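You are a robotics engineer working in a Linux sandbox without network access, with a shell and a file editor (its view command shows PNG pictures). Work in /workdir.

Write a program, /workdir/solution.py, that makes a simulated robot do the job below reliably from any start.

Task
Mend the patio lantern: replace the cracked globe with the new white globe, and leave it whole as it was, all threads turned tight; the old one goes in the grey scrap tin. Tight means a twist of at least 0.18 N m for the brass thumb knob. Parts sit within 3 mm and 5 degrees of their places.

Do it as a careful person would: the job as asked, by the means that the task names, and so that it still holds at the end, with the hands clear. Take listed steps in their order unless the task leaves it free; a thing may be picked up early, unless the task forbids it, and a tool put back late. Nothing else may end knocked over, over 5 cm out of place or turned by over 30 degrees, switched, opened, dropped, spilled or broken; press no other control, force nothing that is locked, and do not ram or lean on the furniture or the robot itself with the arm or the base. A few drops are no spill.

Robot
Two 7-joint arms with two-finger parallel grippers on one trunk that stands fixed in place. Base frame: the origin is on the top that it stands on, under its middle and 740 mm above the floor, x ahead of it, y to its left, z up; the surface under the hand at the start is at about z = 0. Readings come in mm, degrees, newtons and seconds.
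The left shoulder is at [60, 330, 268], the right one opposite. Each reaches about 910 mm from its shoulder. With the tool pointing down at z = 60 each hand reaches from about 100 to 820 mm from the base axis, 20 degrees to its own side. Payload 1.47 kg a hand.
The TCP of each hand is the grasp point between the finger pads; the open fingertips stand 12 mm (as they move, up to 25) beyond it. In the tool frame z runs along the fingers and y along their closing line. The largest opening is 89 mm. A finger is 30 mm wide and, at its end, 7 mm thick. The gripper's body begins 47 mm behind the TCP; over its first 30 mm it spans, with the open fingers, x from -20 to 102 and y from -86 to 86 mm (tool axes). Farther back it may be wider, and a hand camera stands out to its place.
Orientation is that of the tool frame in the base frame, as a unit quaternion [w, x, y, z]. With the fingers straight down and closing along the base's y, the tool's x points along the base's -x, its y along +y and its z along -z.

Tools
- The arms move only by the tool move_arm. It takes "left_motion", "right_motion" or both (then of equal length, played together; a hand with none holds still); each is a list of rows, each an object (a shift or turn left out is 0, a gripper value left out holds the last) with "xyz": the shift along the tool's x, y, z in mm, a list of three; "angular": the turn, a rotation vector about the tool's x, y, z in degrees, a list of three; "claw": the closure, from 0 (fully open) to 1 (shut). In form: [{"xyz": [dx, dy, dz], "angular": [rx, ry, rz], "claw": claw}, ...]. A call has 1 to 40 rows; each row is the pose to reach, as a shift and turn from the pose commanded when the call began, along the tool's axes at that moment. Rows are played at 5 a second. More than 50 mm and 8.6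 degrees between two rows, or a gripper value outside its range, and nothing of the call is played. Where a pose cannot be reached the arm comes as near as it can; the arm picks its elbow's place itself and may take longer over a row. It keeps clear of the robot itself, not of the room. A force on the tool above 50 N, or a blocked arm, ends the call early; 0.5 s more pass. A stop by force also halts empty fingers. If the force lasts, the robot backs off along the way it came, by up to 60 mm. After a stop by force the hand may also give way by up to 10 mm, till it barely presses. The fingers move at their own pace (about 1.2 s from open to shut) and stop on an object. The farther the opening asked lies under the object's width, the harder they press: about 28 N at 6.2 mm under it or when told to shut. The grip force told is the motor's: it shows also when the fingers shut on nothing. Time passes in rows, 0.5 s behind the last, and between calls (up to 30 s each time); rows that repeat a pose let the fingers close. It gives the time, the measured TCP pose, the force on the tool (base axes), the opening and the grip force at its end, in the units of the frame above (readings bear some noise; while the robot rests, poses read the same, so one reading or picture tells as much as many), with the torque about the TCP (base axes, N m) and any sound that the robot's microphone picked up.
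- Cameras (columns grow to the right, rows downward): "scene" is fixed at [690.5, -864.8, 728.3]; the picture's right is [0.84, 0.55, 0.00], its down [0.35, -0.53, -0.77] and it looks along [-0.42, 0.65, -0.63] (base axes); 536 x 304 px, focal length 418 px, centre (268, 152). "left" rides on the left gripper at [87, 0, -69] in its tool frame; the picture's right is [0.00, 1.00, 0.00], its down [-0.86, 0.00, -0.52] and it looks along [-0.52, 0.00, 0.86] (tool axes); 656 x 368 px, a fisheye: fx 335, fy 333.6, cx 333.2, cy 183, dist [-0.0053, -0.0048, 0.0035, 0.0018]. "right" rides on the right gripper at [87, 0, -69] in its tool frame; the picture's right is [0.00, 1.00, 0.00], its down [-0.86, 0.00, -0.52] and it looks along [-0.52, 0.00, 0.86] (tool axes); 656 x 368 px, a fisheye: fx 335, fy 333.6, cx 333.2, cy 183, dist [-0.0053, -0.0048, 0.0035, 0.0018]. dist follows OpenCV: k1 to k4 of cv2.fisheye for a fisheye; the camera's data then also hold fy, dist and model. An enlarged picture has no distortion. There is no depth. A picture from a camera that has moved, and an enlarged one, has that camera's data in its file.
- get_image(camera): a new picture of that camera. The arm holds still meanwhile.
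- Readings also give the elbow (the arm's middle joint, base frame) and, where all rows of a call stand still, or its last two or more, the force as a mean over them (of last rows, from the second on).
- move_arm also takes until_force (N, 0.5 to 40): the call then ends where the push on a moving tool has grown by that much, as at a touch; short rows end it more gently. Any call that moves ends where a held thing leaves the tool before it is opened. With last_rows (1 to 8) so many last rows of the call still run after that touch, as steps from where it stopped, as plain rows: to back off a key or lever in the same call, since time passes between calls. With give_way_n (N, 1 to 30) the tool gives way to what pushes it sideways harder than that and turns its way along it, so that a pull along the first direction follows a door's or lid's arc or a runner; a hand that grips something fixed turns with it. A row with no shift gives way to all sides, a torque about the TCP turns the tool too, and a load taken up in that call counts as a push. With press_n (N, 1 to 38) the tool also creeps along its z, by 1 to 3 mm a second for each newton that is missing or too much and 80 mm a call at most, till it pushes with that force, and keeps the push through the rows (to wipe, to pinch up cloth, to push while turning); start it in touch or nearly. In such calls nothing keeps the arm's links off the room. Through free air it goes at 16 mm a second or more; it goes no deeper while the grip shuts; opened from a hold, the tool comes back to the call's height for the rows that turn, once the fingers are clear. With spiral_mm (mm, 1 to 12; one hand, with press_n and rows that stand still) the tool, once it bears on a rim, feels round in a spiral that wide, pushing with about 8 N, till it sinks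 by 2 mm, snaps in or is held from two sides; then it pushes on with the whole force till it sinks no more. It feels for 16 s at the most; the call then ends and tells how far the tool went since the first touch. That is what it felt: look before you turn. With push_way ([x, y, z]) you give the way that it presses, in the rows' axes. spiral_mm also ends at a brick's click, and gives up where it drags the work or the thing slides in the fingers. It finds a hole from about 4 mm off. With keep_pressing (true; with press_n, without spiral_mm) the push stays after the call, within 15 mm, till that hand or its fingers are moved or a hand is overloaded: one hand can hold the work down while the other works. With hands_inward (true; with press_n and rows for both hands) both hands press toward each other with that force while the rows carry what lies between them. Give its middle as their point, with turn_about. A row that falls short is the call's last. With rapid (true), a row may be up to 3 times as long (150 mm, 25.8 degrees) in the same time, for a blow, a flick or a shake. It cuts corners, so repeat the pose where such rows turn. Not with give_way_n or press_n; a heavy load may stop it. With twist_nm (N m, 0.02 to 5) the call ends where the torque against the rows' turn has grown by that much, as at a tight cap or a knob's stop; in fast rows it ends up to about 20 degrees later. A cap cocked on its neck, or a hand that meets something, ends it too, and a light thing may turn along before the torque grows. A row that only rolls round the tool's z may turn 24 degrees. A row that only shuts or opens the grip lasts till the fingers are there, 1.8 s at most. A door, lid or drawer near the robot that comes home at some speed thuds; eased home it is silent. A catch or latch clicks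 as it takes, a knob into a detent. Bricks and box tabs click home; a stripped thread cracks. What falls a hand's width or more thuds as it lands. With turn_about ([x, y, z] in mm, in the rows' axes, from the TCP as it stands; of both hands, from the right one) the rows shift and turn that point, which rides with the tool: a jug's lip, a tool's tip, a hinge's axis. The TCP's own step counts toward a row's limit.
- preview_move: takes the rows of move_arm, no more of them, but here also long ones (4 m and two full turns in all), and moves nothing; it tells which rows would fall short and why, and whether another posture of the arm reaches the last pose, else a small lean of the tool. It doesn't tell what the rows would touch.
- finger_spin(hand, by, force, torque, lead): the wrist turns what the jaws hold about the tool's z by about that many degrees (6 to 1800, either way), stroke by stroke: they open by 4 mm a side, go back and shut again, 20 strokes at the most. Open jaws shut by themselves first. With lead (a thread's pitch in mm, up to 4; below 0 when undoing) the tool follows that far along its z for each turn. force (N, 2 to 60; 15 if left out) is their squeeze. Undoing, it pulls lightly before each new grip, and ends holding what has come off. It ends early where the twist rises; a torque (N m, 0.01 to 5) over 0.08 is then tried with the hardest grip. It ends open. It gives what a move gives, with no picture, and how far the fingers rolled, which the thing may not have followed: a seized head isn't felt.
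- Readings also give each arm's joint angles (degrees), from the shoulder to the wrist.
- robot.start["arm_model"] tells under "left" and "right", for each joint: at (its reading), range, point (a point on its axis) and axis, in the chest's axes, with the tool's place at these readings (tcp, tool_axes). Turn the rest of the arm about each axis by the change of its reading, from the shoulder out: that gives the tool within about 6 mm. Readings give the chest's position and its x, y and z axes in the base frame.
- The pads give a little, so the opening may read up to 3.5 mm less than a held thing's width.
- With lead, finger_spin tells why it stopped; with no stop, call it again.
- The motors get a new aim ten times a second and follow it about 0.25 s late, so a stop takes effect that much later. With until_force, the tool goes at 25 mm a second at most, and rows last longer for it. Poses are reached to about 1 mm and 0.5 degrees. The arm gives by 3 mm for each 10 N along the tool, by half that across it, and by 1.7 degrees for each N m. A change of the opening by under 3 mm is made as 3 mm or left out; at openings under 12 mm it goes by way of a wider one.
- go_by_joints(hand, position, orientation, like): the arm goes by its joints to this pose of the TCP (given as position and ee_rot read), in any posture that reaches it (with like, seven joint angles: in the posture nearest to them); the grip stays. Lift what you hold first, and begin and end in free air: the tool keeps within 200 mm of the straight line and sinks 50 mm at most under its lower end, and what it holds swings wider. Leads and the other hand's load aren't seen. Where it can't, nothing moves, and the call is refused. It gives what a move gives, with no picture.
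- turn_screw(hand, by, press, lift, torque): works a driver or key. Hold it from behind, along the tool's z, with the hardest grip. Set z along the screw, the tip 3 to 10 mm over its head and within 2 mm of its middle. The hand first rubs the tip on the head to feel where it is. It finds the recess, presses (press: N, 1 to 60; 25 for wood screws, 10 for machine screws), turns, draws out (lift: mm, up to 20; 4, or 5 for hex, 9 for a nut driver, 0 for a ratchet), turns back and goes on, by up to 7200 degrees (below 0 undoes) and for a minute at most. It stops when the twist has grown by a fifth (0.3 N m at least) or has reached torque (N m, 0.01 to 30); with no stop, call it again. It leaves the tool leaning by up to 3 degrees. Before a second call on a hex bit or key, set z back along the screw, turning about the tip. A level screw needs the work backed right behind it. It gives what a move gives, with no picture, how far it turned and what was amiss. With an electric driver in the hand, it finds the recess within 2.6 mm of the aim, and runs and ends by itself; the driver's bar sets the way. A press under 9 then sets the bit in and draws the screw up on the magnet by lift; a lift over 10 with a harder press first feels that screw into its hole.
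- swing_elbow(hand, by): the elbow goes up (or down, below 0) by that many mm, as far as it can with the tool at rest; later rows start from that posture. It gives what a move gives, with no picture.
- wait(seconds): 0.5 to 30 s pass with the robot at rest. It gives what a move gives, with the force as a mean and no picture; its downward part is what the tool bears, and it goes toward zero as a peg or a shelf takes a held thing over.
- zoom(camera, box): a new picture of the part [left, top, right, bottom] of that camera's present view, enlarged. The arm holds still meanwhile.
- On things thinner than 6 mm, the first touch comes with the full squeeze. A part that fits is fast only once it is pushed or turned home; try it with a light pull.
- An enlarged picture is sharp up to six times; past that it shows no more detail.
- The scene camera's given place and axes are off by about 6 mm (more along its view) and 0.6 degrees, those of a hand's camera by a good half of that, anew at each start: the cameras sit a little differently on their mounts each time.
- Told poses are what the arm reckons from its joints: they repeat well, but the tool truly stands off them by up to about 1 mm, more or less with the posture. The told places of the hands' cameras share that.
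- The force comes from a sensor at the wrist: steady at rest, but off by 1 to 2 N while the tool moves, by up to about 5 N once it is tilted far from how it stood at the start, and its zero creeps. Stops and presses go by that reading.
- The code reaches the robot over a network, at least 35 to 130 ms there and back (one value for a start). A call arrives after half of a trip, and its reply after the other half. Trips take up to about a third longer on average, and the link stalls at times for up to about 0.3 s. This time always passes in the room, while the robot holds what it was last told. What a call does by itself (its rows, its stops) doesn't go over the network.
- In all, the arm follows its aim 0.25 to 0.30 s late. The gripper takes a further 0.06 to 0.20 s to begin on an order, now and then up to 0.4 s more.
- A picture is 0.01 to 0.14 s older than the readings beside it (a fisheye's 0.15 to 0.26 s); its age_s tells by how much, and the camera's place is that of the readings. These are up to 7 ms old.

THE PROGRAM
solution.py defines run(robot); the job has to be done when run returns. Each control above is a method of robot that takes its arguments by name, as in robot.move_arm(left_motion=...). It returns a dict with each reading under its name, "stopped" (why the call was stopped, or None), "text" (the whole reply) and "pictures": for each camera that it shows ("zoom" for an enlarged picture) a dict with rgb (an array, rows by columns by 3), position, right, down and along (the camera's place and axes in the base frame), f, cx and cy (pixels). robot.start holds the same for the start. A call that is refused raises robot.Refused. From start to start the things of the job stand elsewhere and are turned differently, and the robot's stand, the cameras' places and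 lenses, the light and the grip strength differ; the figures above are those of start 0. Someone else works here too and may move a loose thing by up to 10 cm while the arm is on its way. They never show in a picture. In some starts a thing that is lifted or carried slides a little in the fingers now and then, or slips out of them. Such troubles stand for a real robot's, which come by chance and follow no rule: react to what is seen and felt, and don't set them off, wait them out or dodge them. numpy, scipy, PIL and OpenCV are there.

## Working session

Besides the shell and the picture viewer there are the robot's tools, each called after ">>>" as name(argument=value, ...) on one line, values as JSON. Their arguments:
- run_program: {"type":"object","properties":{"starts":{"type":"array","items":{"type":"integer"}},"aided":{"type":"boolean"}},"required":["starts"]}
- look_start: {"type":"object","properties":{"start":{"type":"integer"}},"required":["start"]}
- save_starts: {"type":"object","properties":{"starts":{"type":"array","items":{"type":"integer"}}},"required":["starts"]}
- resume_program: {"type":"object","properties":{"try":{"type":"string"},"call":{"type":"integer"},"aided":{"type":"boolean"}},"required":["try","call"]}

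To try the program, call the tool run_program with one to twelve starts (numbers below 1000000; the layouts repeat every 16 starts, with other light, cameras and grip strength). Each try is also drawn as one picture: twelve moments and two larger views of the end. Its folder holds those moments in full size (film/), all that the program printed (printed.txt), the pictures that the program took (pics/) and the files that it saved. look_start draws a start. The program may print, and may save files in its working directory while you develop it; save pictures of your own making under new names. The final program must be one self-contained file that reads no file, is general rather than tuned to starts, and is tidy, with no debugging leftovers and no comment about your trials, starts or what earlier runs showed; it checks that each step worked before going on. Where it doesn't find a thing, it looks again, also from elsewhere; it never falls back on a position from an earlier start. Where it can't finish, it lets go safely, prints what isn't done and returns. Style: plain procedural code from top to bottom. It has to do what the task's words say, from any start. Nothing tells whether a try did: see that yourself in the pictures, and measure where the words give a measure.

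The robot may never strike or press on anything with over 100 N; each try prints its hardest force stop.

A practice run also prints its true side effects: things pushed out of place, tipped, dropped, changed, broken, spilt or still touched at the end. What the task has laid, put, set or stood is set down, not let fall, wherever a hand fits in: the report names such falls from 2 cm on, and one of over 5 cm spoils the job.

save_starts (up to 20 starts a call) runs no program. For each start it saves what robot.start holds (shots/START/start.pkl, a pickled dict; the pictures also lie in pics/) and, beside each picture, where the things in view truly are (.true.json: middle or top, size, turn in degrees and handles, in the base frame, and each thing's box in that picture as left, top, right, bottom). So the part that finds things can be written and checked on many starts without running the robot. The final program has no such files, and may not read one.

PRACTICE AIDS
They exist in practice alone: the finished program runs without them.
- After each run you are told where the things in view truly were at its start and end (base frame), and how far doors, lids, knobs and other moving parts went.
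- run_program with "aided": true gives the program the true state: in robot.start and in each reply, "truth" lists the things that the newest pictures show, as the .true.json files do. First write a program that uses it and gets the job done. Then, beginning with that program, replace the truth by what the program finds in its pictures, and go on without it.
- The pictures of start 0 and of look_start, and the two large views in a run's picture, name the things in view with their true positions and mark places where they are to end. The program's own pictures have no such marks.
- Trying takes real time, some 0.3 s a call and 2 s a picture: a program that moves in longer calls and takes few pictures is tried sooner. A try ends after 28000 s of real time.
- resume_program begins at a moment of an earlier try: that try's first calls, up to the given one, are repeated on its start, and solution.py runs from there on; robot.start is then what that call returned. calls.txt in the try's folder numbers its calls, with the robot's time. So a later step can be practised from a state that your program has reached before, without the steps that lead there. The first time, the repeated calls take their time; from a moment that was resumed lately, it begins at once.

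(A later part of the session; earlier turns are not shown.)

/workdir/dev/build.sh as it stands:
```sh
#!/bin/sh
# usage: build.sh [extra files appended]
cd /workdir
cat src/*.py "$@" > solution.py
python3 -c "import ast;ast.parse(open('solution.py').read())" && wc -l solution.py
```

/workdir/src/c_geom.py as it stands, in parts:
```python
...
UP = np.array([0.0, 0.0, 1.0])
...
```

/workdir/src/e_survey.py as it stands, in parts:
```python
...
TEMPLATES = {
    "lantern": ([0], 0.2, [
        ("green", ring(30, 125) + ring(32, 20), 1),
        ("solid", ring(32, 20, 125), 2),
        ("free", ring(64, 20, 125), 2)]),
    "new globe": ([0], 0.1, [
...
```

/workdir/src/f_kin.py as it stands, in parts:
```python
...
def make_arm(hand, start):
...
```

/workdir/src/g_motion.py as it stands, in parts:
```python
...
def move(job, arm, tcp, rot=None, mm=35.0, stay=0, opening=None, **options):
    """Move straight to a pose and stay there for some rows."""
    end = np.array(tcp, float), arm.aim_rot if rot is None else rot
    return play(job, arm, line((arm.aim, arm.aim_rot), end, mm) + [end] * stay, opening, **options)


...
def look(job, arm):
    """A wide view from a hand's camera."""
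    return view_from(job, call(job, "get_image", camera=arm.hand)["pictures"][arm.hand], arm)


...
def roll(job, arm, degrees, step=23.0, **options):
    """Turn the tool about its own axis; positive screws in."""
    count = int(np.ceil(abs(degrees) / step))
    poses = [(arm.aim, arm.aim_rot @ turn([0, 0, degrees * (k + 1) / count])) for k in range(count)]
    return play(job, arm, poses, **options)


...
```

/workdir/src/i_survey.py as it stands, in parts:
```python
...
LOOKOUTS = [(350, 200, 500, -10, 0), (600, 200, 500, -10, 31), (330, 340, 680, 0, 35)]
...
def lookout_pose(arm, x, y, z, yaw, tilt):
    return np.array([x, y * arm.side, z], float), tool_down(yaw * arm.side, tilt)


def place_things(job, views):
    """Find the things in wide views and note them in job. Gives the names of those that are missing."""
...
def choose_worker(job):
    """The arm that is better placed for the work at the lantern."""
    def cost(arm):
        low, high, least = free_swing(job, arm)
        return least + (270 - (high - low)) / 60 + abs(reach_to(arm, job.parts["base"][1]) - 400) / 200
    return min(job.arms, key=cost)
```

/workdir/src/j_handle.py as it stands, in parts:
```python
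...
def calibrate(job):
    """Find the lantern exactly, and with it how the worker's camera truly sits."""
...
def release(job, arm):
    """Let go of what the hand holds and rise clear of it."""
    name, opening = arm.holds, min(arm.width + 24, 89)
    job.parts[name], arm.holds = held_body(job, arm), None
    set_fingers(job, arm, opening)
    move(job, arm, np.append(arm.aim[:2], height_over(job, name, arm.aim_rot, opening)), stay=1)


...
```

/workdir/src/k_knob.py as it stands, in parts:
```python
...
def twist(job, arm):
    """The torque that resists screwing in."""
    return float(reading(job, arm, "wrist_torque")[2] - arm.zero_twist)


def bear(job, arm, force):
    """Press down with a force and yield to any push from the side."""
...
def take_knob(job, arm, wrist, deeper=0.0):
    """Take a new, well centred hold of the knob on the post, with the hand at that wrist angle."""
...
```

```bash
cd /workdir; cp -r src bak/src_1330; cat src/c_geom.py src/f_kin.py src/g_motion.py
```

```text
# ---------------------------------------------------------------- geometry

UP = np.array([0.0, 0.0, 1.0])


def turn(vector):
    """Rotation matrix of a rotation vector in degrees."""
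    return Rotation.from_rotvec(np.asarray(vector, float), degrees=True).as_matrix()


def from_quat(q):
    return Rotation.from_quat([q[1], q[2], q[3], q[0]]).as_matrix()


def to_quat(rot):
    x, y, z, w = Rotation.from_matrix(rot).as_quat()
    return [float(w), float(x), float(y), float(z)]


def unit(v):
    return v / (np.linalg.norm(v, axis=-1, keepdims=True) + 1e-12)


def apart(a, b):
    """The distance between points, seen from above."""
    return np.linalg.norm(a[..., :2] - b[..., :2], axis=-1)


def wrap(angle):
    return (angle + 180.0) % 360.0 - 180.0


def heading(v):
    return np.degrees(np.arctan2(v[..., 1], v[..., 0]))


def level(angle):
    """Horizontal unit vector(s) with that heading."""
    a = np.radians(angle)
    return np.stack([np.cos(a), np.sin(a), 0.0 * a], -1)


def frame_of(axis):
    """A rotation matrix whose z column is the given axis."""
    x = unit(np.cross([0.0, 1.0, 0.0] if abs(axis[1]) < 0.8 else [1.0, 0.0, 0.0], axis))
    return np.column_stack([x, np.cross(axis, x), axis])


def lean_of(axis):
    return np.degrees(np.arccos(np.clip(axis[2], -1.0, 1.0)))


def leaning(way, lean):
    """The rotation that tips what stands upright toward a heading."""
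    return turn([0, 0, way]) @ turn([0, lean, 0])


def tip_reach(opening):
    """How far the fingertips stand beyond the TCP."""
    return float(np.interp(opening, [0, 13, 27, 45, 58, 71, 89], [24.1, 24.9, 24.8, 23.3, 21.4, 18.2, 12]))


def tip_drop(rot, opening):
    """How far under the TCP the lowest corner of the fingertips lies."""
    return 15 * abs(rot[..., 2, 0]) + (opening / 2 + 7) * abs(rot[..., 2, 1]) - tip_reach(opening) * rot[..., 2, 2]


def tool_down(yaw, tilt=0.0):
    """Tool(s) pointing down with the camera toward the heading yaw; tilt swings the fingers that way."""
    yaw, tilt = np.broadcast_arrays(yaw, tilt)
    out, cos, sin = level(yaw), np.cos(np.radians(tilt))[..., None], np.sin(np.radians(tilt))[..., None]
    return np.stack([out * cos + UP * sin, np.cross(-UP, out), out * sin - UP * cos], -1)


def yaw_of(rot):
    return heading(np.cross(UP, rot[..., 1]))


def tilt_of(rot):
    return np.degrees(np.arctan2(rot[..., 2, 0], -rot[..., 2, 2]))

# ---------------------------------------------------------------- the arms' kinematics
# All of these take many postures at once: joints has the shape (n, 7).


def forward(arm, joints):
    """Points on the joint axes, the axes, and the TCP with its rotation."""
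    rot, shift = np.tile(np.eye(3), (len(joints), 1, 1)), np.zeros((len(joints), 3))
    points, axes = [], []
    for point, axis, angle in zip(arm.points, arm.axes, np.radians(joints - arm.at).T[..., None, None]):
        points.append(rot @ point + shift)
        axes.append(rot @ axis)
        cross = np.cross(np.eye(3), axis)
        rot = rot @ (np.eye(3) + np.sin(angle) * cross + (1 - np.cos(angle)) * (cross @ cross))
        shift = points[-1] - rot @ point
    return np.stack(points, 1), np.stack(axes, 1), rot @ arm.model_tcp + shift, rot @ arm.model_rot


def follow(arm, joints, tcp, rot, rounds=3):
    """Joints that reach the poses with the least motion, as the arm moves them, and the miss in mm."""
    lever = 250.0
    for k in range(rounds + 1):
        points, axes, now, now_rot = forward(arm, joints)
        miss = np.hstack([tcp - now, lever * Rotation.from_matrix(rot @ now_rot.transpose(0, 2, 1)).as_rotvec()])
        if k == rounds:
            return joints, np.linalg.norm(miss, axis=1)
        columns = np.concatenate([np.cross(axes, now[:, None] - points), lever * axes], 2)
        damped = columns.transpose(0, 2, 1) @ columns + 100.0 * np.eye(6)
        step = np.degrees(columns @ np.linalg.solve(damped, miss[..., None]))[..., 0]
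        step /= np.maximum(abs(step).max(1, keepdims=True) / 25.0, 1.0)
        joints = np.clip(joints + step, *arm.limits.T)


def make_arm(hand, start):
    model = start["arm_model"][hand]
    chest, tilt = np.array(start["chest position"]), np.array(start["chest axes"])
    return SimpleNamespace(
        hand=hand, side=1.0 if hand == "left" else -1.0, at=np.array(model["at"]), limits=np.array(model["range"]),
        points=np.array(model["point"]) @ tilt + chest, axes=unit(np.array(model["axis"]) @ tilt),
        model_tcp=np.array(model["tcp"]) @ tilt + chest,
        model_rot=Rotation.from_matrix((np.array(model["tool_axes"]) @ tilt).T).as_matrix(),
        aim=np.array(start[hand + "_position"], float), aim_rot=from_quat(start[hand + "_ee_rot"]),
        mount=np.zeros(6), zero=np.zeros(3), zero_twist=0.0, holds=None, grip=None, width=0.0, balks=[])


def link_balls(arm, joints):
    """Centres (n, m, 3) and radii (m) of balls that cover the arm: six for the upper arm, then elbow to wrist."""
    points, axes, _, _ = forward(arm, joints)
    shoulder, upper, elbow, wrist, flange = (points[:, k] for k in (1, 2, 3, 5, 6))
    knee = wrist - axes[:, 4] * ((wrist - elbow) * axes[:, 4]).sum(1, keepdims=True)
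    inward = -arm.side * axes[:, 1]
    centres = [shoulder + f * (upper - shoulder) + mm * inward
               for f, mm in ((0, 0), (0, 62), (0.28, 55), (0.45, 10), (0.7, 0), (1, 0))]
    centres += [elbow, elbow + 55 * arm.side * axes[:, 3]]
    centres += [knee + f * (wrist - knee) for f in (0.2, 0.4, 0.6, 0.8, 1.0)] + [(wrist + flange) / 2, flange]
    return np.stack(centres, 1), np.array([65, 58, 60, 65, 60, 70, 90, 70, 75, 55, 60, 70, 70, 65, 55.0])


def natural_joints(arm, tcp, rot):
    """The elbow-up postures for poses, and by how many mm they miss."""
    azimuth = heading(tcp - arm.points[1])
    seed = np.tile([0.0, 0.0, 0.0, 80.0, 0.0, 80.0, 0.0], (len(tcp), 1))
    seed[:, 0], seed[:, 6] = -arm.side * azimuth, arm.side * wrap(yaw_of(rot) - azimuth)
    return follow(arm, seed, tcp, rot, 12)


def drift_of(arm, joints):
    """How far, in mm, the arm in these postures is from its natural ones; and those."""
    natural, _ = natural_joints(arm, *forward(arm, joints)[2:])
    return np.linalg.norm(link_balls(arm, joints)[0] - link_balls(arm, natural)[0], axis=-1).max(1), natural


def is_flipped(joints):
    """Whether the elbow or the wrist has gone through its straight position."""
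    return joints[3] < 12 or joints[5] < -10 or abs(joints[4]) > 130


def hand_balls(opening):
    """Balls (x, y, z, radius in the tool frame) that cover gripper and camera; fingers first."""
    y, tip = opening / 2, tip_reach(opening)
    balls = [(x, s * (y + 4), tip - 8, 8) for x in (-8, 8) for s in (-1, 1)]
    balls += [(0, s * (y + 6), tip - 32, 16) for s in (-1, 1)] + [(0, s * (y + 20), tip - 62, 22) for s in (-1, 1)]
    balls += [(0, s * 28, -95, 42) for s in (-1, 1)] + [(0, 0, -135, 50), (87, 0, -72, 24), (68, 0, -105, 30)]
    return np.array(balls, float)

# ---------------------------------------------------------------- moving and looking
# A pose is (tcp, rot). arm.aim and arm.aim_rot follow the pose that the arm was last told.

GIVE = np.array([0.15, 0.15, 0.3])    # mm that the upright tool yields for each newton


class Mishap(Exception):
    """A step went wrong and can be tried again. Its arguments: what happened, then the things that are in doubt."""


class NoWay(Mishap):
    """The arm cannot get to a pose."""


class Failure(Exception):
    """The job cannot go on."""


def call(job, name, **arguments):
    try:
        reply = getattr(job.robot, name)(**arguments)
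    except job.robot.Refused as refusal:
        raise Mishap("%s was refused: %s" % (name, refusal))
    job.now.update(reply)
    return reply


def reading(job, arm, name):
    return np.array(job.now[arm.hand + "_" + name], float)


def pose_of(job, arm):
    return reading(job, arm, "position"), from_quat(job.now[arm.hand + "_ee_rot"])


def claw_for(opening):
    return float(np.interp(opening, [0, 12.9, 26.9, 44.6, 58, 70.8, 88.8], [1, 0.85, 0.7, 0.5, 0.35, 0.2, 0]))


def line(start, end, mm, degrees=8.0):
    """Poses on the straight way from start (left out) to end."""
    swing = Rotation.from_matrix(start[1].T @ end[1]).as_rotvec(degrees=True)
    count = int(np.ceil(max(np.linalg.norm(end[0] - start[0]) / mm, np.linalg.norm(swing) / degrees, 1)))
    return [(start[0] + (end[0] - start[0]) * f, start[1] @ turn(swing * f)) for f in np.arange(1, count + 1) / count]


def rows_for(arm, poses, opening=None):
    claw = {} if opening is None else {"claw": claw_for(opening)}
    return [{"xyz": ((tcp - arm.aim) @ arm.aim_rot).tolist(), **claw,
             "angular": Rotation.from_matrix(arm.aim_rot.T @ rot).as_rotvec(degrees=True).tolist()}
            for tcp, rot in poses]


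def play(job, arm, poses, opening=None, **options):
    """Move through the poses. Tells whether the last one was reached without a stop."""
    for first in range(0, len(poses), 40):
        chunk = poses[first:first + 40]
        reply = call(job, "move_arm", **{arm.hand + "_motion": rows_for(arm, chunk, opening)}, **options)
        arm.aim, arm.aim_rot = chunk[-1]
        balked = "out of reach" in reply["text"] or "blocked" in (reply["stopped"] or "")
        if balked or reply["stopped"]:
            arm.aim, arm.aim_rot = pose_of(job, arm)
            if balked and np.linalg.norm(arm.aim - poses[-1][0]) > 5:
                arm.balks += [(arm.aim, arm.aim_rot), poses[-1]]
            return False
    return True


def move(job, arm, tcp, rot=None, mm=35.0, stay=0, opening=None, **options):
    """Move straight to a pose and stay there for some rows."""
    end = np.array(tcp, float), arm.aim_rot if rot is None else rot
    return play(job, arm, line((arm.aim, arm.aim_rot), end, mm) + [end] * stay, opening, **options)


def settle(job, arm, tcp, rot=None, tries=3):
    """Come down onto a pose in free air, and again while the readings show a miss."""
    rot = arm.aim_rot if rot is None else rot
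    for _ in range(tries):
        play(job, arm, line((arm.aim, arm.aim_rot), (tcp + 4 * UP, rot), 35.0) + [(tcp, rot)] * 2)
        now, now_rot = pose_of(job, arm)
        lean = Rotation.from_matrix(now_rot @ arm.aim_rot.T).as_rotvec(degrees=True)
        arm.aim, arm.aim_rot = arm.aim + 0.75 * (now - arm.aim), turn(0.75 * lean) @ arm.aim_rot
        if np.linalg.norm((now - tcp) * [1, 1, 0.5]) < 0.5:
            break
    arm.zero, arm.zero_twist = reading(job, arm, "wrist_force"), reading(job, arm, "wrist_torque")[2]


def felt(job, arm):
    """The force on the tool, less what it read when it last settled in free air."""
    return reading(job, arm, "wrist_force") - arm.zero


def set_fingers(job, arm, opening):
    call(job, "move_arm", **{arm.hand + "_motion": [{"claw": claw_for(opening)}]})


def go_by_joints(job, arm, tcp, rot, joints=None):
    """Go to a pose in a given posture, or else in the natural one."""
    joints = natural_joints(arm, tcp[None], rot[None])[0][0] if joints is None else joints
    call(job, "go_by_joints", hand=arm.hand, position=tcp.tolist(), orientation=to_quat(rot), like=joints.tolist())
    arm.aim, arm.aim_rot = pose_of(job, arm)


def straighten(job, arm):
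    """Swing the elbow toward its natural place as far as it will go, in steps so short that the tool hardly moves."""
    tcp, rot, before = arm.aim, arm.aim_rot, np.inf
    while True:
        joints = reading(job, arm, "joint angles")[None]
        if is_flipped(joints[0]):
            raise Mishap("the arm is in an awkward posture")
        (drift,), natural = drift_of(arm, joints)
        if not 25 < drift < before - 3:
            return
        step, before = (natural - joints) * min(25.0 / abs(natural - joints).max(), 1.0), drift
        try:
            go_by_joints(job, arm, tcp, rot, follow(arm, joints + step, tcp[None], rot[None])[0][0])
        except Mishap:
            return


def view_from(job, picture, arm=None):
    """A picture with its camera's data, ready for measuring."""
    view = SimpleNamespace(
        at=np.array(picture["position"], float), dist=picture.get("dist"),
        axes=unit(np.array([picture[k] for k in ("right", "down", "along")])).T,
        focal=np.array([picture["f"], picture.get("fy", picture["f"])]),
        centre=np.array([picture["cx"], picture["cy"]]), rgb=picture["rgb"], hand=arm and arm.hand,
        tone=cv2.GaussianBlur(np.log(picture["rgb"].astype(np.float32) + 20), (0, 0), 1.0))
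    if arm:
        view.tcp, view.rot = pose_of(job, arm)
        view.opening = float(reading(job, arm, "opening"))
        remount(view, arm.mount)
    return view


def look(job, arm):
    """A wide view from a hand's camera."""
    return view_from(job, call(job, "get_image", camera=arm.hand)["pictures"][arm.hand], arm)


def look_closely(job, arm, bodies, margin):
    """An enlarged view of the bodies with a margin round them."""
    rims = [foot + np.array(ring(bulk(shape)[0] + margin, 0, bulk(shape)[1])) @ frame_of(axis).T
            for shape, foot, axis in bodies]
    rows, cols = job.robot.start["pictures"][arm.hand]["rgb"].shape[:2]
    pixels = np.clip(project(view_from_mount(job, arm), np.vstack(rims)), 0, [cols, rows])
    half = np.clip(np.ptp(pixels, axis=0).max() / 2, 30, rows / 2 - 1)
    middle = np.clip((pixels.min(0) + pixels.max(0)) / 2, half, [cols - half, rows - half])
    box = np.concatenate([middle - half, middle + half]).tolist()
    return view_from(job, call(job, "zoom", camera=arm.hand, box=box)["pictures"]["zoom"], arm)


def view_from_mount(job, arm):
    """Where the hand's camera now is, without a picture."""
    start = job.robot.start
    view = view_from(job, start["pictures"][arm.hand])
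    tcp, rot = pose_of(job, arm)
    change = rot @ from_quat(start[arm.hand + "_ee_rot"]).T
    view.at, view.axes = tcp + change @ (view.at - start[arm.hand + "_position"]), change @ view.axes
    return view


def unfold(job):
    """Raise both hands apart, turning their cameras outward."""
    ways = {}
    for arm in job.arms:
        tcp, rot = arm.aim + [0, 0, max(420 - arm.aim[2], 10)], arm.aim_rot
        end = np.array([480.0, 230.0 * arm.side, 460.0])
        unwind = arm.side * reading(job, arm, "joint angles")[6]
        ways[arm.hand] = [(arm.aim + (tcp - arm.aim) * f, rot) for f in np.linspace(0.2, 1, 5)]
        ways[arm.hand] += [(tcp + (end - tcp) * f, rot @ turn([0, 0, unwind * f])) for f in np.linspace(0.05, 1, 20)]
    call(job, "move_arm", **{arm.hand + "_motion": rows_for(arm, ways[arm.hand]) for arm in job.arms})
    for arm in job.arms:
        arm.aim, arm.aim_rot = pose_of(job, arm)


def roll(job, arm, degrees, step=23.0, **options):
    """Turn the tool about its own axis; positive screws in."""
    count = int(np.ceil(abs(degrees) / step))
    poses = [(arm.aim, arm.aim_rot @ turn([0, 0, degrees * (k + 1) / count])) for k in range(count)]
    return play(job, arm, poses, **options)


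def wrist_of(arm):
    """How far the camera is turned from the arm's own direction; it falls as the hand screws in."""
    return wrap(yaw_of(arm.aim_rot) - azimuth_of(arm, arm.aim))
```

```bash
cd /workdir; sh dev/build.sh; awk 'length>120{print FILENAME": "FNR}' solution.py; python3 - <<'E'
import ast,re
s=open('/workdir/solution.py').read(); t=ast.parse(s)
names=[n.name for n in t.body if isinstance(n,(ast.FunctionDef,ast.ClassDef))]+[x.id for n in t.body if isinstance(n,ast.Assign) for x in ast.walk(n.targets[0]) if isinstance(x,ast.Name)]
names+=[a.asname or a.name for n in t.body if isinstance(n,(ast.Import,ast.ImportFrom)) for a in n.names]
print([n for n in names if len(re.findall(r'\b%s\b'%n,s))<2], [n for n in set(names) if names.count(n)>1])
for f in ast.walk(t):
    if isinstance(f,ast.FunctionDef):
        st={x.id for x in ast.walk(f) if isinstance(x,ast.Name) and isinstance(x.ctx,ast.Store)}|{a.arg for a in f.args.args}
        ld={x.id for x in ast.walk(f) if isinstance(x,ast.Name) and isinstance(x.ctx,ast.Load)}
        if st-ld-{'_'}: print(f.name,st-ld-{'_'})
print(re.findall(r'.*(?:truth|open\(|pickle|print).*',s))
E
```

```text
1863 solution.py
[] []
['            print("trying again:", last)', '        print("done: the lantern is whole with its new globe, and the cracked one is in the tin")', '        print("stopped: %s. Not done: %s" % (trouble, "; ".join(step[0] for step in steps)))']
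```

>>> run_program(starts=[5011,5012,5013,5014,5015,5016,5017,5018,5019,5020,5021,5023])

```text
start 5011: the program ran to its end; ended at 572 s after 357 calls; force stops 0; side effects: none; picture: runs/035_start5011/film.png
truly, at the start (base frame, mm): lantern base middle [172.0, -136.0, 74.0], turned -130.0 degrees; new white globe middle [408.0, -148.0, 35.0], turned -77.0 degrees; wire guard middle [172.0, -136.0, 82.0], turned -130.0 degrees; lantern hood middle [172.0, -136.0, 131.0], turned -130.0 degrees; brass thumb knob middle [172.0, -136.0, 151.0], turned -130.0 degrees; cracked globe middle [172.0, -136.0, 79.0], turned -130.0 degrees; lantern scrap top [370.0, 250.0, 4.0], turned -90.0 degrees; lantern leaflet middle [591.0, -60.0, 133.0], turned -94.0 degrees; grey scrap tin middle [370.0, 250.0, 15.0], turned -90.0 degrees
truly, at the end (base frame, mm): lantern base middle [171.0, -127.0, 74.0], turned -124.0 degrees; new white globe middle [171.0, -128.0, 79.0], turned -95.0 degrees; wire guard middle [173.0, -128.0, 82.0], turned -123.0 degrees; lantern hood middle [171.0, -127.0, 131.0], turned -109.0 degrees; brass thumb knob middle [171.0, -127.0, 151.0], turned -69.0 degrees; cracked globe middle [373.0, 252.0, 39.0], turned -66.0 degrees; lantern scrap top [370.0, 250.0, 4.0], turned -90.0 degrees
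done: the lantern is whole with its new globe, and the cracked one is in the tin

start 5012: the program ran to its end; ended at 608 s after 393 calls; force stops 0; side effects: none; picture: runs/035_start5012/film.png
truly, at the start (base frame, mm): lantern base middle [555.0, -119.0, 74.0], turned -107.0 degrees; new white globe middle [662.0, -231.0, 35.0], turned 7.0 degrees; wire guard middle [555.0, -119.0, 82.0], turned -107.0 degrees; lantern hood middle [555.0, -119.0, 131.0], turned -107.0 degrees; brass thumb knob middle [555.0, -119.0, 151.0], turned -107.0 degrees; cracked globe middle [555.0, -119.0, 79.0], turned -107.0 degrees; lantern scrap top [200.0, 20.0, 4.0], turned 0.0 degrees; lantern leaflet middle [360.0, 325.0, 133.0], turned 12.0 degrees; grey scrap tin middle [200.0, 20.0, 15.0], turned 0.0 degrees
truly, at the end (base frame, mm): lantern base middle [543.0, -114.0, 74.0], turned -85.0 degrees; new white globe middle [543.0, -114.0, 79.0], turned 39.0 degrees; wire guard middle [543.0, -113.0, 82.0], turned -86.0 degrees; lantern hood middle [544.0, -113.0, 131.0], turned -52.0 degrees; brass thumb knob middle [543.0, -114.0, 151.0], turned -15.0 degrees; cracked globe middle [200.0, 26.0, 39.0], turned -58.0 degrees; lantern scrap top [200.0, 20.0, 4.0], turned 0.0 degrees
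done: the lantern is whole with its new globe, and the cracked one is in the tin

start 5013: the program ran to its end; ended at 583 s after 368 calls; force stops 0; side effects: none; picture: runs/035_start5013/film.png
truly, at the start (base frame, mm): lantern base middle [314.0, -326.0, 74.0], turned 177.0 degrees; new white globe middle [375.0, -169.0, 35.0], turned -166.0 degrees; wire guard middle [314.0, -326.0, 82.0], turned 177.0 degrees; lantern hood middle [314.0, -326.0, 131.0], turned 177.0 degrees; brass thumb knob middle [314.0, -326.0, 151.0], turned 177.0 degrees; cracked globe middle [314.0, -326.0, 79.0], turned 177.0 degrees; lantern scrap top [370.0, 250.0, 4.0], turned -90.0 degrees; lantern leaflet middle [589.0, -54.0, 133.0], turned -96.0 degrees
truly, at the end (base frame, mm): lantern base middle [308.0, -323.0, 74.0], turned 176.0 degrees; new white globe middle [308.0, -322.0, 79.0], turned 131.0 degrees; wire guard middle [309.0, -322.0, 82.0], turned 175.0 degrees; lantern hood middle [307.0, -323.0, 131.0], turned -158.0 degrees; brass thumb knob middle [308.0, -323.0, 151.0], turned -59.0 degrees; cracked globe middle [371.0, 251.0, 39.0], turned -118.0 degrees; lantern scrap top [370.0, 250.0, 4.0], turned -90.0 degrees
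done: the lantern is whole with its new globe, and the cracked one is in the tin

start 5014: the program ran to its end; ended at 631 s after 376 calls; force stops 0; side effects: none; picture: runs/035_start5014/film.png
truly, at the start (base frame, mm): lantern base middle [386.0, 208.0, 74.0], turned 66.0 degrees; new white globe middle [432.0, 96.0, 35.0], turned -92.0 degrees; wire guard middle [386.0, 208.0, 82.0], turned 66.0 degrees; lantern hood middle [386.0, 208.0, 131.0], turned 66.0 degrees; brass thumb knob middle [386.0, 208.0, 151.0], turned 66.0 degrees; cracked globe middle [386.0, 208.0, 79.0], turned 66.0 degrees; lantern scrap top [800.0, -20.0, 4.0], turned 180.0 degrees; lantern leaflet middle [612.0, -293.0, 133.0], turned -173.0 degrees
truly, at the end (base frame, mm): lantern base middle [373.0, 211.0, 74.0], turned 80.0 degrees; new white globe middle [374.0, 211.0, 79.0], turned -68.0 degrees; wire guard middle [375.0, 211.0, 82.0], turned 81.0 degrees; lantern hood middle [374.0, 211.0, 131.0], turned 106.0 degrees; brass thumb knob middle [373.0, 211.0, 151.0], turned -118.0 degrees; cracked globe middle [800.0, -23.0, 39.0], turned 109.0 degrees; lantern scrap top [800.0, -20.0, 4.0], turned 180.0 degrees
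trying again: the hood slipped out
done: the lantern is whole with its new globe, and the cracked one is in the tin

start 5015: the program ran to its end; ended at 710 s after 398 calls; force stops 0; side effects: none; picture: runs/035_start5015/film.png
truly, at the start (base frame, mm): lantern base middle [437.0, 253.0, 74.0], turned 43.0 degrees; new white globe middle [337.0, 26.0, 35.0], turned 20.0 degrees; wire guard middle [437.0, 253.0, 82.0], turned 43.0 degrees; lantern hood middle [437.0, 253.0, 131.0], turned 43.0 degrees; brass thumb knob middle [437.0, 253.0, 151.0], turned 43.0 degrees; cracked globe middle [437.0, 253.0, 79.0], turned 43.0 degrees; lantern scrap top [800.0, -20.0, 4.0], turned 180.0 degrees; lantern leaflet middle [472.0, -314.0, 133.0], turned -161.0 degrees
truly, at the end (base frame, mm): lantern base middle [428.0, 257.0, 74.0], turned 48.0 degrees; new white globe middle [429.0, 257.0, 79.0], turned 58.0 degrees; wire guard middle [430.0, 257.0, 82.0], turned 51.0 degrees; lantern hood middle [428.0, 256.0, 131.0], turned 84.0 degrees; brass thumb knob middle [428.0, 257.0, 151.0], turned -176.0 degrees; cracked globe middle [802.0, -21.0, 39.0], turned 77.0 degrees; lantern scrap top [800.0, -20.0, 4.0], turned 180.0 degrees
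trying again: the guard slipped out
trying again: the guard is not where it was
done: the lantern is whole with its new globe, and the cracked one is in the tin

start 5016: the program ran to its end; ended at 570 s after 366 calls; force stops 0; side effects: none; picture: runs/035_start5016/film.png
truly, at the start (base frame, mm): lantern base middle [164.0, -194.0, 74.0], turned -131.0 degrees; new white globe middle [345.0, -194.0, 35.0], turned 4.0 degrees; wire guard middle [164.0, -194.0, 82.0], turned -131.0 degrees; lantern hood middle [164.0, -194.0, 131.0], turned -131.0 degrees; brass thumb knob middle [164.0, -194.0, 151.0], turned -131.0 degrees; cracked globe middle [164.0, -194.0, 79.0], turned -131.0 degrees; lantern scrap top [370.0, 150.0, 4.0], turned -90.0 degrees; lantern leaflet middle [649.0, -43.0, 133.0], turned -85.0 degrees; grey scrap tin middle [370.0, 150.0, 15.0], turned -90.0 degrees
truly, at the end (base frame, mm): lantern base middle [161.0, -196.0, 74.0], turned -125.0 degrees; new white globe middle [161.0, -196.0, 79.0], turned -42.0 degrees; wire guard middle [161.0, -196.0, 82.0], turned -156.0 degrees; lantern hood middle [162.0, -196.0, 131.0], turned -107.0 degrees; brass thumb knob middle [161.0, -196.0, 151.0], turned -33.0 degrees; cracked globe middle [371.0, 151.0, 39.0], turned -6.0 degrees; lantern scrap top [370.0, 150.0, 4.0], turned -90.0 degrees
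done: the lantern is whole with its new globe, and the cracked one is in the tin

start 5017: the program ran to its end; ended at 605 s after 374 calls; force stops 0; side effects: none; picture: runs/035_start5017/film.png
truly, at the start (base frame, mm): lantern base middle [568.0, -304.0, 74.0], turned -63.0 degrees; new white globe middle [726.0, -52.0, 35.0], turned 1.0 degrees; wire guard middle [568.0, -304.0, 82.0], turned -63.0 degrees; lantern hood middle [568.0, -304.0, 131.0], turned -63.0 degrees; brass thumb knob middle [568.0, -304.0, 151.0], turned -63.0 degrees; cracked globe middle [568.0, -304.0, 79.0], turned -63.0 degrees; lantern scrap top [300.0, 20.0, 4.0], turned 0.0 degrees; grey scrap tin middle [300.0, 20.0, 15.0], turned 0.0 degrees; lantern leaflet middle [431.0, 325.0, 133.0], turned -11.0 degrees
truly, at the end (base frame, mm): lantern base middle [558.0, -302.0, 74.0], turned -62.0 degrees; new white globe middle [558.0, -302.0, 79.0], turned -19.0 degrees; wire guard middle [558.0, -303.0, 82.0], turned -63.0 degrees; lantern hood middle [558.0, -302.0, 131.0], turned -35.0 degrees; brass thumb knob middle [558.0, -302.0, 151.0], turned 21.0 degrees; cracked globe middle [299.0, 23.0, 39.0], turned -10.0 degrees; lantern scrap top [300.0, 20.0, 4.0], turned 0.0 degrees
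done: the lantern is whole with its new globe, and the cracked one is in the tin

start 5018: the program ran to its end; ended at 603 s after 376 calls; force stops 0; side effects: none; picture: runs/035_start5018/film.png
truly, at the start (base frame, mm): lantern base middle [627.0, -292.0, 74.0], turned -74.0 degrees; new white globe middle [669.0, 117.0, 35.0], turned 164.0 degrees; wire guard middle [627.0, -292.0, 82.0], turned -74.0 degrees; lantern hood middle [627.0, -292.0, 131.0], turned -74.0 degrees; brass thumb knob middle [627.0, -292.0, 151.0], turned -74.0 degrees; cracked globe middle [627.0, -292.0, 79.0], turned -74.0 degrees; lantern scrap top [300.0, 20.0, 4.0], turned 0.0 degrees; grey scrap tin middle [300.0, 20.0, 15.0], turned 0.0 degrees; lantern leaflet middle [420.0, 357.0, 133.0], turned -5.0 degrees
truly, at the end (base frame, mm): lantern base middle [624.0, -289.0, 74.0], turned -72.0 degrees; new white globe middle [624.0, -288.0, 79.0], turned 133.0 degrees; wire guard middle [624.0, -288.0, 82.0], turned -69.0 degrees; lantern hood middle [625.0, -288.0, 131.0], turned -38.0 degrees; brass thumb knob middle [624.0, -289.0, 151.0], turned -7.0 degrees; cracked globe middle [298.0, 21.0, 39.0], turned -20.0 degrees; lantern scrap top [300.0, 20.0, 4.0], turned 0.0 degrees
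done: the lantern is whole with its new globe, and the cracked one is in the tin

start 5019: the program ran to its end; ended at 586 s after 383 calls; force stops 0; side effects: none; picture: runs/035_start5019/film.png
truly, at the start (base frame, mm): lantern base middle [237.0, 108.0, 74.0], turned 48.0 degrees; new white globe middle [519.0, -103.0, 35.0], turned -68.0 degrees; wire guard middle [237.0, 108.0, 82.0], turned 48.0 degrees; lantern hood middle [237.0, 108.0, 131.0], turned 48.0 degrees; brass thumb knob middle [237.0, 108.0, 151.0], turned 48.0 degrees; cracked globe middle [237.0, 108.0, 79.0], turned 48.0 degrees; lantern scrap top [800.0, -20.0, 4.0], turned 180.0 degrees
truly, at the end (base frame, mm): lantern base middle [236.0, 100.0, 74.0], turned 52.0 degrees; new white globe middle [236.0, 99.0, 79.0], turned -26.0 degrees; wire guard middle [236.0, 100.0, 82.0], turned 53.0 degrees; lantern hood middle [235.0, 99.0, 131.0], turned 84.0 degrees; brass thumb knob middle [236.0, 100.0, 151.0], turned 116.0 degrees; cracked globe middle [801.0, -21.0, 39.0], turned 37.0 degrees; lantern scrap top [800.0, -20.0, 4.0], turned 180.0 degrees
done: the lantern is whole with its new globe, and the cracked one is in the tin

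start 5020: the program ran to its end; ended at 646 s after 398 calls; force stops 0; side effects: none; picture: runs/035_start5020/film.png
truly, at the start (base frame, mm): lantern base middle [283.0, -207.0, 74.0], turned -145.0 degrees; new white globe middle [39.0, 97.0, 35.0], turned -170.0 degrees; wire guard middle [283.0, -207.0, 82.0], turned -145.0 degrees; lantern hood middle [283.0, -207.0, 131.0], turned -145.0 degrees; brass thumb knob middle [283.0, -207.0, 151.0], turned -145.0 degrees; cracked globe middle [283.0, -207.0, 79.0], turned -145.0 degrees; lantern scrap top [370.0, 350.0, 4.0], turned -90.0 degrees; lantern leaflet middle [585.0, 64.0, 133.0], turned -94.0 degrees
truly, at the end (base frame, mm): lantern base middle [276.0, -212.0, 74.0], turned -132.0 degrees; new white globe middle [277.0, -211.0, 79.0], turned -93.0 degrees; wire guard middle [277.0, -211.0, 82.0], turned 148.0 degrees; lantern hood middle [277.0, -211.0, 131.0], turned -127.0 degrees; brass thumb knob middle [276.0, -212.0, 151.0], turned -73.0 degrees; cracked globe middle [371.0, 348.0, 39.0], turned -13.0 degrees; lantern scrap top [370.0, 350.0, 4.0], turned -90.0 degrees
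trying again: the hood slipped out
trying again: the guard slipped out
done: the lantern is whole with its new globe, and the cracked one is in the tin

start 5021: the program ran to its end; ended at 592 s after 377 calls; force stops 0; side effects: none; picture: runs/035_start5021/film.png
truly, at the start (base frame, mm): lantern base middle [166.0, -141.0, 74.0], turned 141.0 degrees; new white globe middle [34.0, -210.0, 35.0], turned 62.0 degrees; wire guard middle [166.0, -141.0, 82.0], turned 141.0 degrees; lantern hood middle [166.0, -141.0, 131.0], turned 141.0 degrees; brass thumb knob middle [166.0, -141.0, 151.0], turned 141.0 degrees; cracked globe middle [166.0, -141.0, 79.0], turned 141.0 degrees; lantern scrap top [370.0, 150.0, 4.0], turned -90.0 degrees; lantern leaflet middle [665.0, 34.0, 133.0], turned -101.0 degrees; grey scrap tin middle [370.0, 150.0, 15.0], turned -90.0 degrees
truly, at the end (base frame, mm): lantern base middle [154.0, -152.0, 74.0], turned 135.0 degrees; new white globe middle [155.0, -151.0, 79.0], turned 54.0 degrees; wire guard middle [155.0, -151.0, 82.0], turned 135.0 degrees; lantern hood middle [155.0, -151.0, 131.0], turned 155.0 degrees; brass thumb knob middle [154.0, -152.0, 151.0], turned -122.0 degrees; cracked globe middle [369.0, 151.0, 39.0], turned 140.0 degrees; lantern scrap top [370.0, 150.0, 4.0], turned -90.0 degrees
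done: the lantern is whole with its new globe, and the cracked one is in the tin

start 5023: the program ran to its end; ended at 638 s after 394 calls; force stops 0; side effects: none; picture: runs/035_start5023/film.png
truly, at the start (base frame, mm): lantern base middle [737.0, -170.0, 74.0], turned -124.0 degrees; new white globe middle [615.0, -108.0, 35.0], turned 54.0 degrees; wire guard middle [737.0, -170.0, 82.0], turned -124.0 degrees; lantern hood middle [737.0, -170.0, 131.0], turned -124.0 degrees; brass thumb knob middle [737.0, -170.0, 151.0], turned -124.0 degrees; cracked globe middle [737.0, -170.0, 79.0], turned -124.0 degrees; lantern scrap top [300.0, 20.0, 4.0], turned 0.0 degrees; lantern leaflet middle [530.0, 279.0, 133.0], turned -20.0 degrees; grey scrap tin middle [300.0, 20.0, 15.0], turned 0.0 degrees
truly, at the end (base frame, mm): lantern base middle [740.0, -167.0, 74.0], turned -135.0 degrees; new white globe middle [740.0, -167.0, 79.0], turned 34.0 degrees; wire guard middle [740.0, -166.0, 82.0], turned -137.0 degrees; lantern hood middle [740.0, -168.0, 131.0], turned -116.0 degrees; brass thumb knob middle [740.0, -167.0, 151.0], turned 108.0 degrees; cracked globe middle [298.0, 21.0, 39.0], turned -79.0 degrees; lantern scrap top [300.0, 20.0, 4.0], turned 0.0 degrees
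trying again: the knob slipped out
done: the lantern is whole with its new globe, and the cracked one is in the tin
```

View /workdir/runs/035_start5012/film.png

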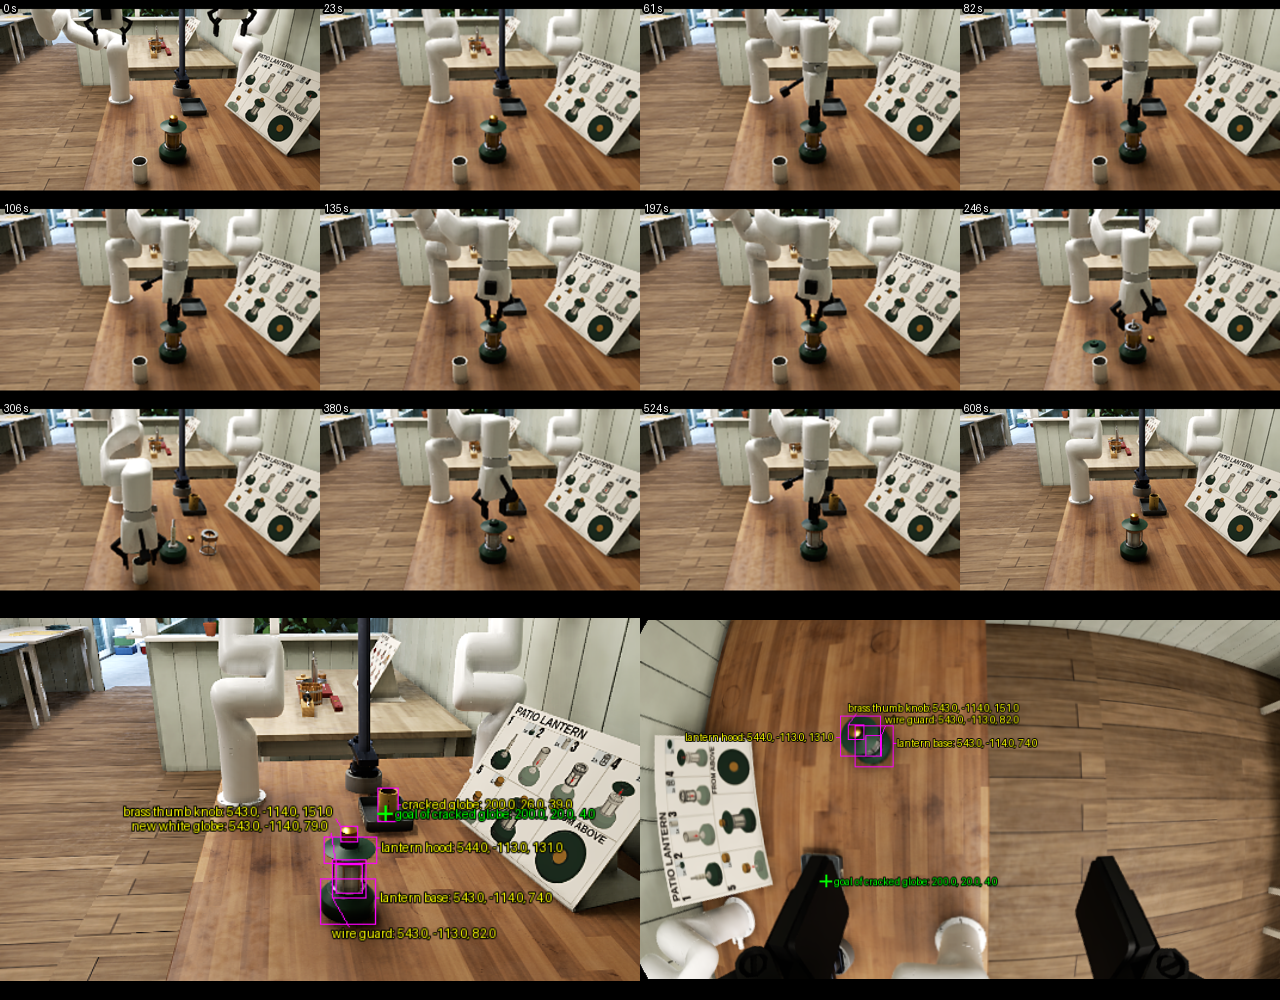

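```bash
cd /workdir; cp solution.py bak/solution_035.py; ls runs/035_start5012; for d in runs/035_*; do echo "$d: $(tr '\n' '|' < $d/printed.txt | cut -c1-110)"; done; head -5 runs/035_start5012/calls.txt | cut -c1-250; tail -30 runs/035_start5012/calls.txt | cut -c1-250
```

```text
calls.txt
film
film.png
pics
printed.txt
solution.py
runs/035_start5011: done: the lantern is whole with its new globe, and the cracked one is in the tin|
runs/035_start5012: done: the lantern is whole with its new globe, and the cracked one is in the tin|
runs/035_start5013: done: the lantern is whole with its new globe, and the cracked one is in the tin|
runs/035_start5014: trying again: the hood slipped out|done: the lantern is whole with its new globe, and the cracked one is in th
runs/035_start5015: trying again: the guard slipped out|trying again: the guard is not where it was|done: the lantern is whole wit
runs/035_start5016: done: the lantern is whole with its new globe, and the cracked one is in the tin|
runs/035_start5017: done: the lantern is whole with its new globe, and the cracked one is in the tin|
runs/035_start5018: done: the lantern is whole with its new globe, and the cracked one is in the tin|
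runs/035_start5019: done: the lantern is whole with its new globe, and the cracked one is in the tin|
runs/035_start5020: trying again: the hood slipped out|trying again: the guard slipped out|done: the lantern is whole with its new
runs/035_start5021: done: the lantern is whole with its new globe, and the cracked one is in the tin|
runs/035_start5023: trying again: the knob slipped out|done: the lantern is whole with its new globe, and the cracked one is in th
1 5.6 s move_arm
2 7.3 s go_by_joints
3 8.4 s move_arm
4 8.5 s get_image
5 10.9 s move_arm
364 567.8 s move_arm
365 569.0 s move_arm
366 569.9 s move_arm
367 570.8 s move_arm
368 570.9 s zoom
369 572.6 s move_arm
370 573.9 s move_arm
371 575.5 s move_arm
372 576.6 s move_arm
373 577.6 s move_arm
374 578.7 s move_arm
375 579.7 s move_arm
376 580.7 s move_arm
377 581.8 s move_arm
378 584.8 s move_arm
379 585.9 s move_arm
380 586.9 s move_arm
381 588.0 s move_arm
382 589.1 s move_arm
383 590.1 s move_arm
384 591.2 s move_arm
385 592.2 s move_arm
386 593.2 s move_arm
387 595.3 s move_arm
388 596.4 s move_arm
389 596.4 s zoom
390 598.4 s move_arm
391 599.4 s move_arm
392 606.5 s move_arm
393 607.9 s go_by_joints
```

```bash
cd /workdir; ls dev/*.py; cat dev/x_post.py; cat dev/wrap.py; cat dev/build.sh
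```

```text
dev/c1.py
dev/c2.py
dev/c3.py
dev/calls.py
dev/common.py
dev/ed.py
dev/el.py
dev/el2.py
dev/el3.py
dev/f1.py
dev/ik1.py
dev/k1.py
dev/k2.py
dev/k3.py
dev/k4.py
dev/k5.py
dev/k6.py
dev/lib0.py
dev/p1.py
dev/p2.py
dev/p9.py
dev/q1.py
dev/q2.py
dev/room.py
dev/s1.py
dev/t1.py
dev/t2.py
dev/t3.py
dev/t4.py
dev/t5.py
dev/t6.py
dev/tq.py
dev/trace.py
dev/vis.py
dev/w1.py
dev/w2.py
dev/w3.py
dev/w4.py
dev/w5.py
dev/w6.py
dev/w7.py
dev/wrap.py
dev/x_fall.py
dev/x_free.py
dev/x_post.py
dev/x_slip.py
dev/x_survey.py
dev/x_thread.py
dev/x_tight.py
dev/x_upset.py

_ss = withdraw
def withdraw(job, arm):
    if job.risen is not None and is_seated(job, 'knob'):
        take_knob(job, arm, -60, deeper=-1.5); bear(job, arm, 12); out = []
        for k in range(12):
            roll(job, arm, -3, 1.5); out.append('%.2f/%d' % (-twist(job, arm), wrap(TRUTH['brass thumb knob']['yaw'] - TRUTH['lantern base']['yaw'])))
        print('LOOSEN', ' '.join(out)); bear(job, arm, 0); release(job, arm)
    _ss(job, arm)

# ---- dev harness
import sys, pickle, traceback
np.set_printoptions(precision=1, suppress=True, linewidth=200)
TRUTH = {}
class Wrap:
    def __init__(s, robot):
        s.r = robot; s.Refused = robot.Refused; s.start = robot.start; s.n = 0; s.k = 0; s.last = {}; s.log = []; s.said = set(); s.see(robot.start)
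    def see(s, r):
        t = r.get('truth')
        if t:
            for x in (t['things'] if isinstance(t, dict) else t): TRUTH[x['name']] = x
        s.last.update({a: b for a, b in r.items() if a not in ('pictures', 'truth')})
    def __getattr__(s, n):
        f = getattr(s.r, n)
        def g(**k):
            r = f(**k); s.k += 1
            s.see(r)
            if n != 'preview_move':
                s.log.append(dict(call=n, args=k, r={a: b for a, b in r.items() if a != 'pictures'}))
                ex = [l[:170] for l in r['text'].split('\n') if not l.startswith(('left_', 'right_', 'chest', 't:', 'head', 'stops so far', 'picture')) and 'joints allow' not in l and 'as was asked' not in l and 'torque grew' not in l and n != 'swing_elbow' and not (l.startswith('hardest') and l in s.said)]; s.said |= set(ex)
                if ex and n not in ('zoom', 'get_image'): print('   !!', s.k, r.get('t'), ex)
            for cam, p in (r.get('pictures') or {}).items():
                h = k.get('camera'); z = dict(p); z['truth'] = dict(TRUTH); z['hand'] = h; z['call'] = s.k
                z['rgb'] = cv2.imencode('.png', p['rgb'])[1]
                z['now'] = {a: b for a, b in s.last.items() if a != 'text'}
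                pickle.dump(z, open('v%03d_%s.pkl' % (s.n, cam), 'wb')); s.n += 1
            return r
        return g
_run = run
def run(robot):
    sys.stdout = open('log.txt', 'w', buffering=1)
    w = Wrap(robot)
    pickle.dump({a: b for a, b in robot.start.items()}, open('start.pkl', 'wb'))
    try: _run(w)
    except Exception as e: print('CRASH', repr(e), [(f.name, f.lineno) for f in traceback.extract_tb(e.__traceback__) if f.name != 'g'][-4:])
    finally: pickle.dump(w.log, open('calls.pkl', 'wb')); sys.stdout.flush()
#!/bin/sh
# usage: build.sh [extra files appended]
cd /workdir
cat src/*.py "$@" > solution.py
python3 -c "import ast;ast.parse(open('solution.py').read())" && wc -l solution.py
```

```bash
cd /workdir; cat > dev/x_measure.py <<'E'

def run(robot):
    print(sorted(robot.start.keys()), list(robot.start.get('pictures', {})))
    if 'arm_model' not in robot.start: return
    start = dict(robot.start); start['pictures'] = {h: robot.get_image(camera=h)['pictures'][h] for h in ('left', 'right')}
    robot.start = start
    job = SimpleNamespace(robot=robot, now=dict(start), active=None, risen=0.0, arms=[make_arm(h, start) for h in ('left', 'right')])
    TEMPLATES['new globe'] = ([0], -1.0, TEMPLATES['new globe'][2])
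    TEMPLATES['tin'] = (TEMPLATES['tin'][0], 0.05, TEMPLATES['tin'][2])
    views = []
    for arm in job.arms:
        for lookout in LOOKOUTS:
            move(job, arm, *lookout_pose(arm, *lookout), stay=1); views.append(look(job, arm))
    print(place_things(job, views))
    job.parts['new globe'] = job.parts['old globe']; job.parts['old globe'] = ('globe', job.tin[1] + UP * 4, UP)
    arm = job.active = job.worker = choose_worker(job)
    calibrate(job)
    take_knob(job, arm, -60, deeper=-1.5); bear(job, arm, 12); out = []
    for k in range(12):
        roll(job, arm, -3, 1.5); out.append('%.2f' % -twist(job, arm))
    print('LOOSEN', ' '.join(out)); bear(job, arm, 0); release(job, arm)
E
sh dev/build.sh dev/x_measure.py dev/wrap.py
```

```text
1921 solution.py
```

>>> resume_program(try="035_start5012", call=393)

```text
start 5012: the program ran to its end; ended at 680 s after 56 calls; force stops 0; side effects: none; picture: runs/036_start5012/film.png
truly, at the start (base frame, mm): lantern base middle [555.0, -119.0, 74.0], turned -107.0 degrees; new white globe middle [662.0, -231.0, 35.0], turned 7.0 degrees; wire guard middle [555.0, -119.0, 82.0], turned -107.0 degrees; lantern hood middle [555.0, -119.0, 131.0], turned -107.0 degrees; brass thumb knob middle [555.0, -119.0, 151.0], turned -107.0 degrees; cracked globe middle [555.0, -119.0, 79.0], turned -107.0 degrees; lantern scrap top [200.0, 20.0, 4.0], turned 0.0 degrees; lantern leaflet middle [360.0, 325.0, 133.0], turned 12.0 degrees; grey scrap tin middle [200.0, 20.0, 15.0], turned 0.0 degrees
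truly, at the end (base frame, mm): lantern base middle [543.0, -114.0, 74.0], turned -84.0 degrees; new white globe middle [543.0, -114.0, 79.0], turned 40.0 degrees; wire guard middle [543.0, -113.0, 82.0], turned -85.0 degrees; lantern hood middle [543.0, -113.0, 131.0], turned -50.0 degrees; brass thumb knob middle [543.0, -114.0, 151.0], turned -13.0 degrees; cracked globe middle [200.0, 26.0, 39.0], turned -58.0 degrees; lantern scrap top [200.0, 20.0, 4.0], turned 0.0 degrees; grey scrap tin middle [200.0, 20.0, 15.0], turned 0.0 degrees
```

```bash
cd /workdir; cat runs/036_start5012/log.txt | cut -c1-300
```

```text
['arm_model', 'chest axes', 'chest position', 'left_ee_rot', 'left_elbow', 'left_grasp_force', 'left_joint angles', 'left_opening', 'left_position', 'left_wrist_force', 'left_wrist_torque', 'pictures', 'right_ee_rot', 'right_elbow', 'right_grasp_force', 'right_joint angles', 'right_opening', 'right_
[]
LOOSEN 0.28 0.21 0.22 0.28 0.24 0.21 0.23 0.19 0.09 0.09 0.13 0.14
```

>>> resume_program(try="035_start5013", call=368)

```text
start 5013: the program ran to its end; ended at 655 s after 56 calls; force stops 0; side effects: none; picture: runs/037_start5013/film.png
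truly, at the start (base frame, mm): lantern base middle [314.0, -326.0, 74.0], turned 177.0 degrees; new white globe middle [375.0, -169.0, 35.0], turned -166.0 degrees; wire guard middle [314.0, -326.0, 82.0], turned 177.0 degrees; lantern hood middle [314.0, -326.0, 131.0], turned 177.0 degrees; brass thumb knob middle [314.0, -326.0, 151.0], turned 177.0 degrees; cracked globe middle [314.0, -326.0, 79.0], turned 177.0 degrees; lantern scrap top [370.0, 250.0, 4.0], turned -90.0 degrees; lantern leaflet middle [589.0, -54.0, 133.0], turned -96.0 degrees
truly, at the end (base frame, mm): lantern base middle [307.0, -322.0, 74.0], turned 179.0 degrees; new white globe middle [307.0, -322.0, 79.0], turned 134.0 degrees; wire guard middle [308.0, -321.0, 82.0], turned 177.0 degrees; lantern hood middle [306.0, -322.0, 131.0], turned -155.0 degrees; brass thumb knob middle [307.0, -322.0, 151.0], turned -55.0 degrees; cracked globe middle [371.0, 251.0, 39.0], turned -118.0 degrees; lantern scrap top [370.0, 250.0, 4.0], turned -90.0 degrees; lantern leaflet middle [589.0, -54.0, 133.0], turned -96.0 degrees
```

>>> resume_program(try="035_start5014", call=376)

```text
start 5014: the program ran to its end; ended at 696 s after 49 calls; force stops 0; side effects: none; picture: runs/038_start5014/film.png
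truly, at the start (base frame, mm): lantern base middle [386.0, 208.0, 74.0], turned 66.0 degrees; new white globe middle [432.0, 96.0, 35.0], turned -92.0 degrees; wire guard middle [386.0, 208.0, 82.0], turned 66.0 degrees; lantern hood middle [386.0, 208.0, 131.0], turned 66.0 degrees; brass thumb knob middle [386.0, 208.0, 151.0], turned 66.0 degrees; cracked globe middle [386.0, 208.0, 79.0], turned 66.0 degrees; lantern scrap top [800.0, -20.0, 4.0], turned 180.0 degrees; lantern leaflet middle [612.0, -293.0, 133.0], turned -173.0 degrees
truly, at the end (base frame, mm): lantern base middle [373.0, 212.0, 74.0], turned 86.0 degrees; new white globe middle [373.0, 212.0, 79.0], turned -63.0 degrees; wire guard middle [374.0, 213.0, 82.0], turned 87.0 degrees; lantern hood middle [374.0, 213.0, 131.0], turned 113.0 degrees; brass thumb knob middle [373.0, 212.0, 151.0], turned -111.0 degrees; cracked globe middle [800.0, -23.0, 39.0], turned 109.0 degrees; lantern scrap top [800.0, -20.0, 4.0], turned 180.0 degrees
```

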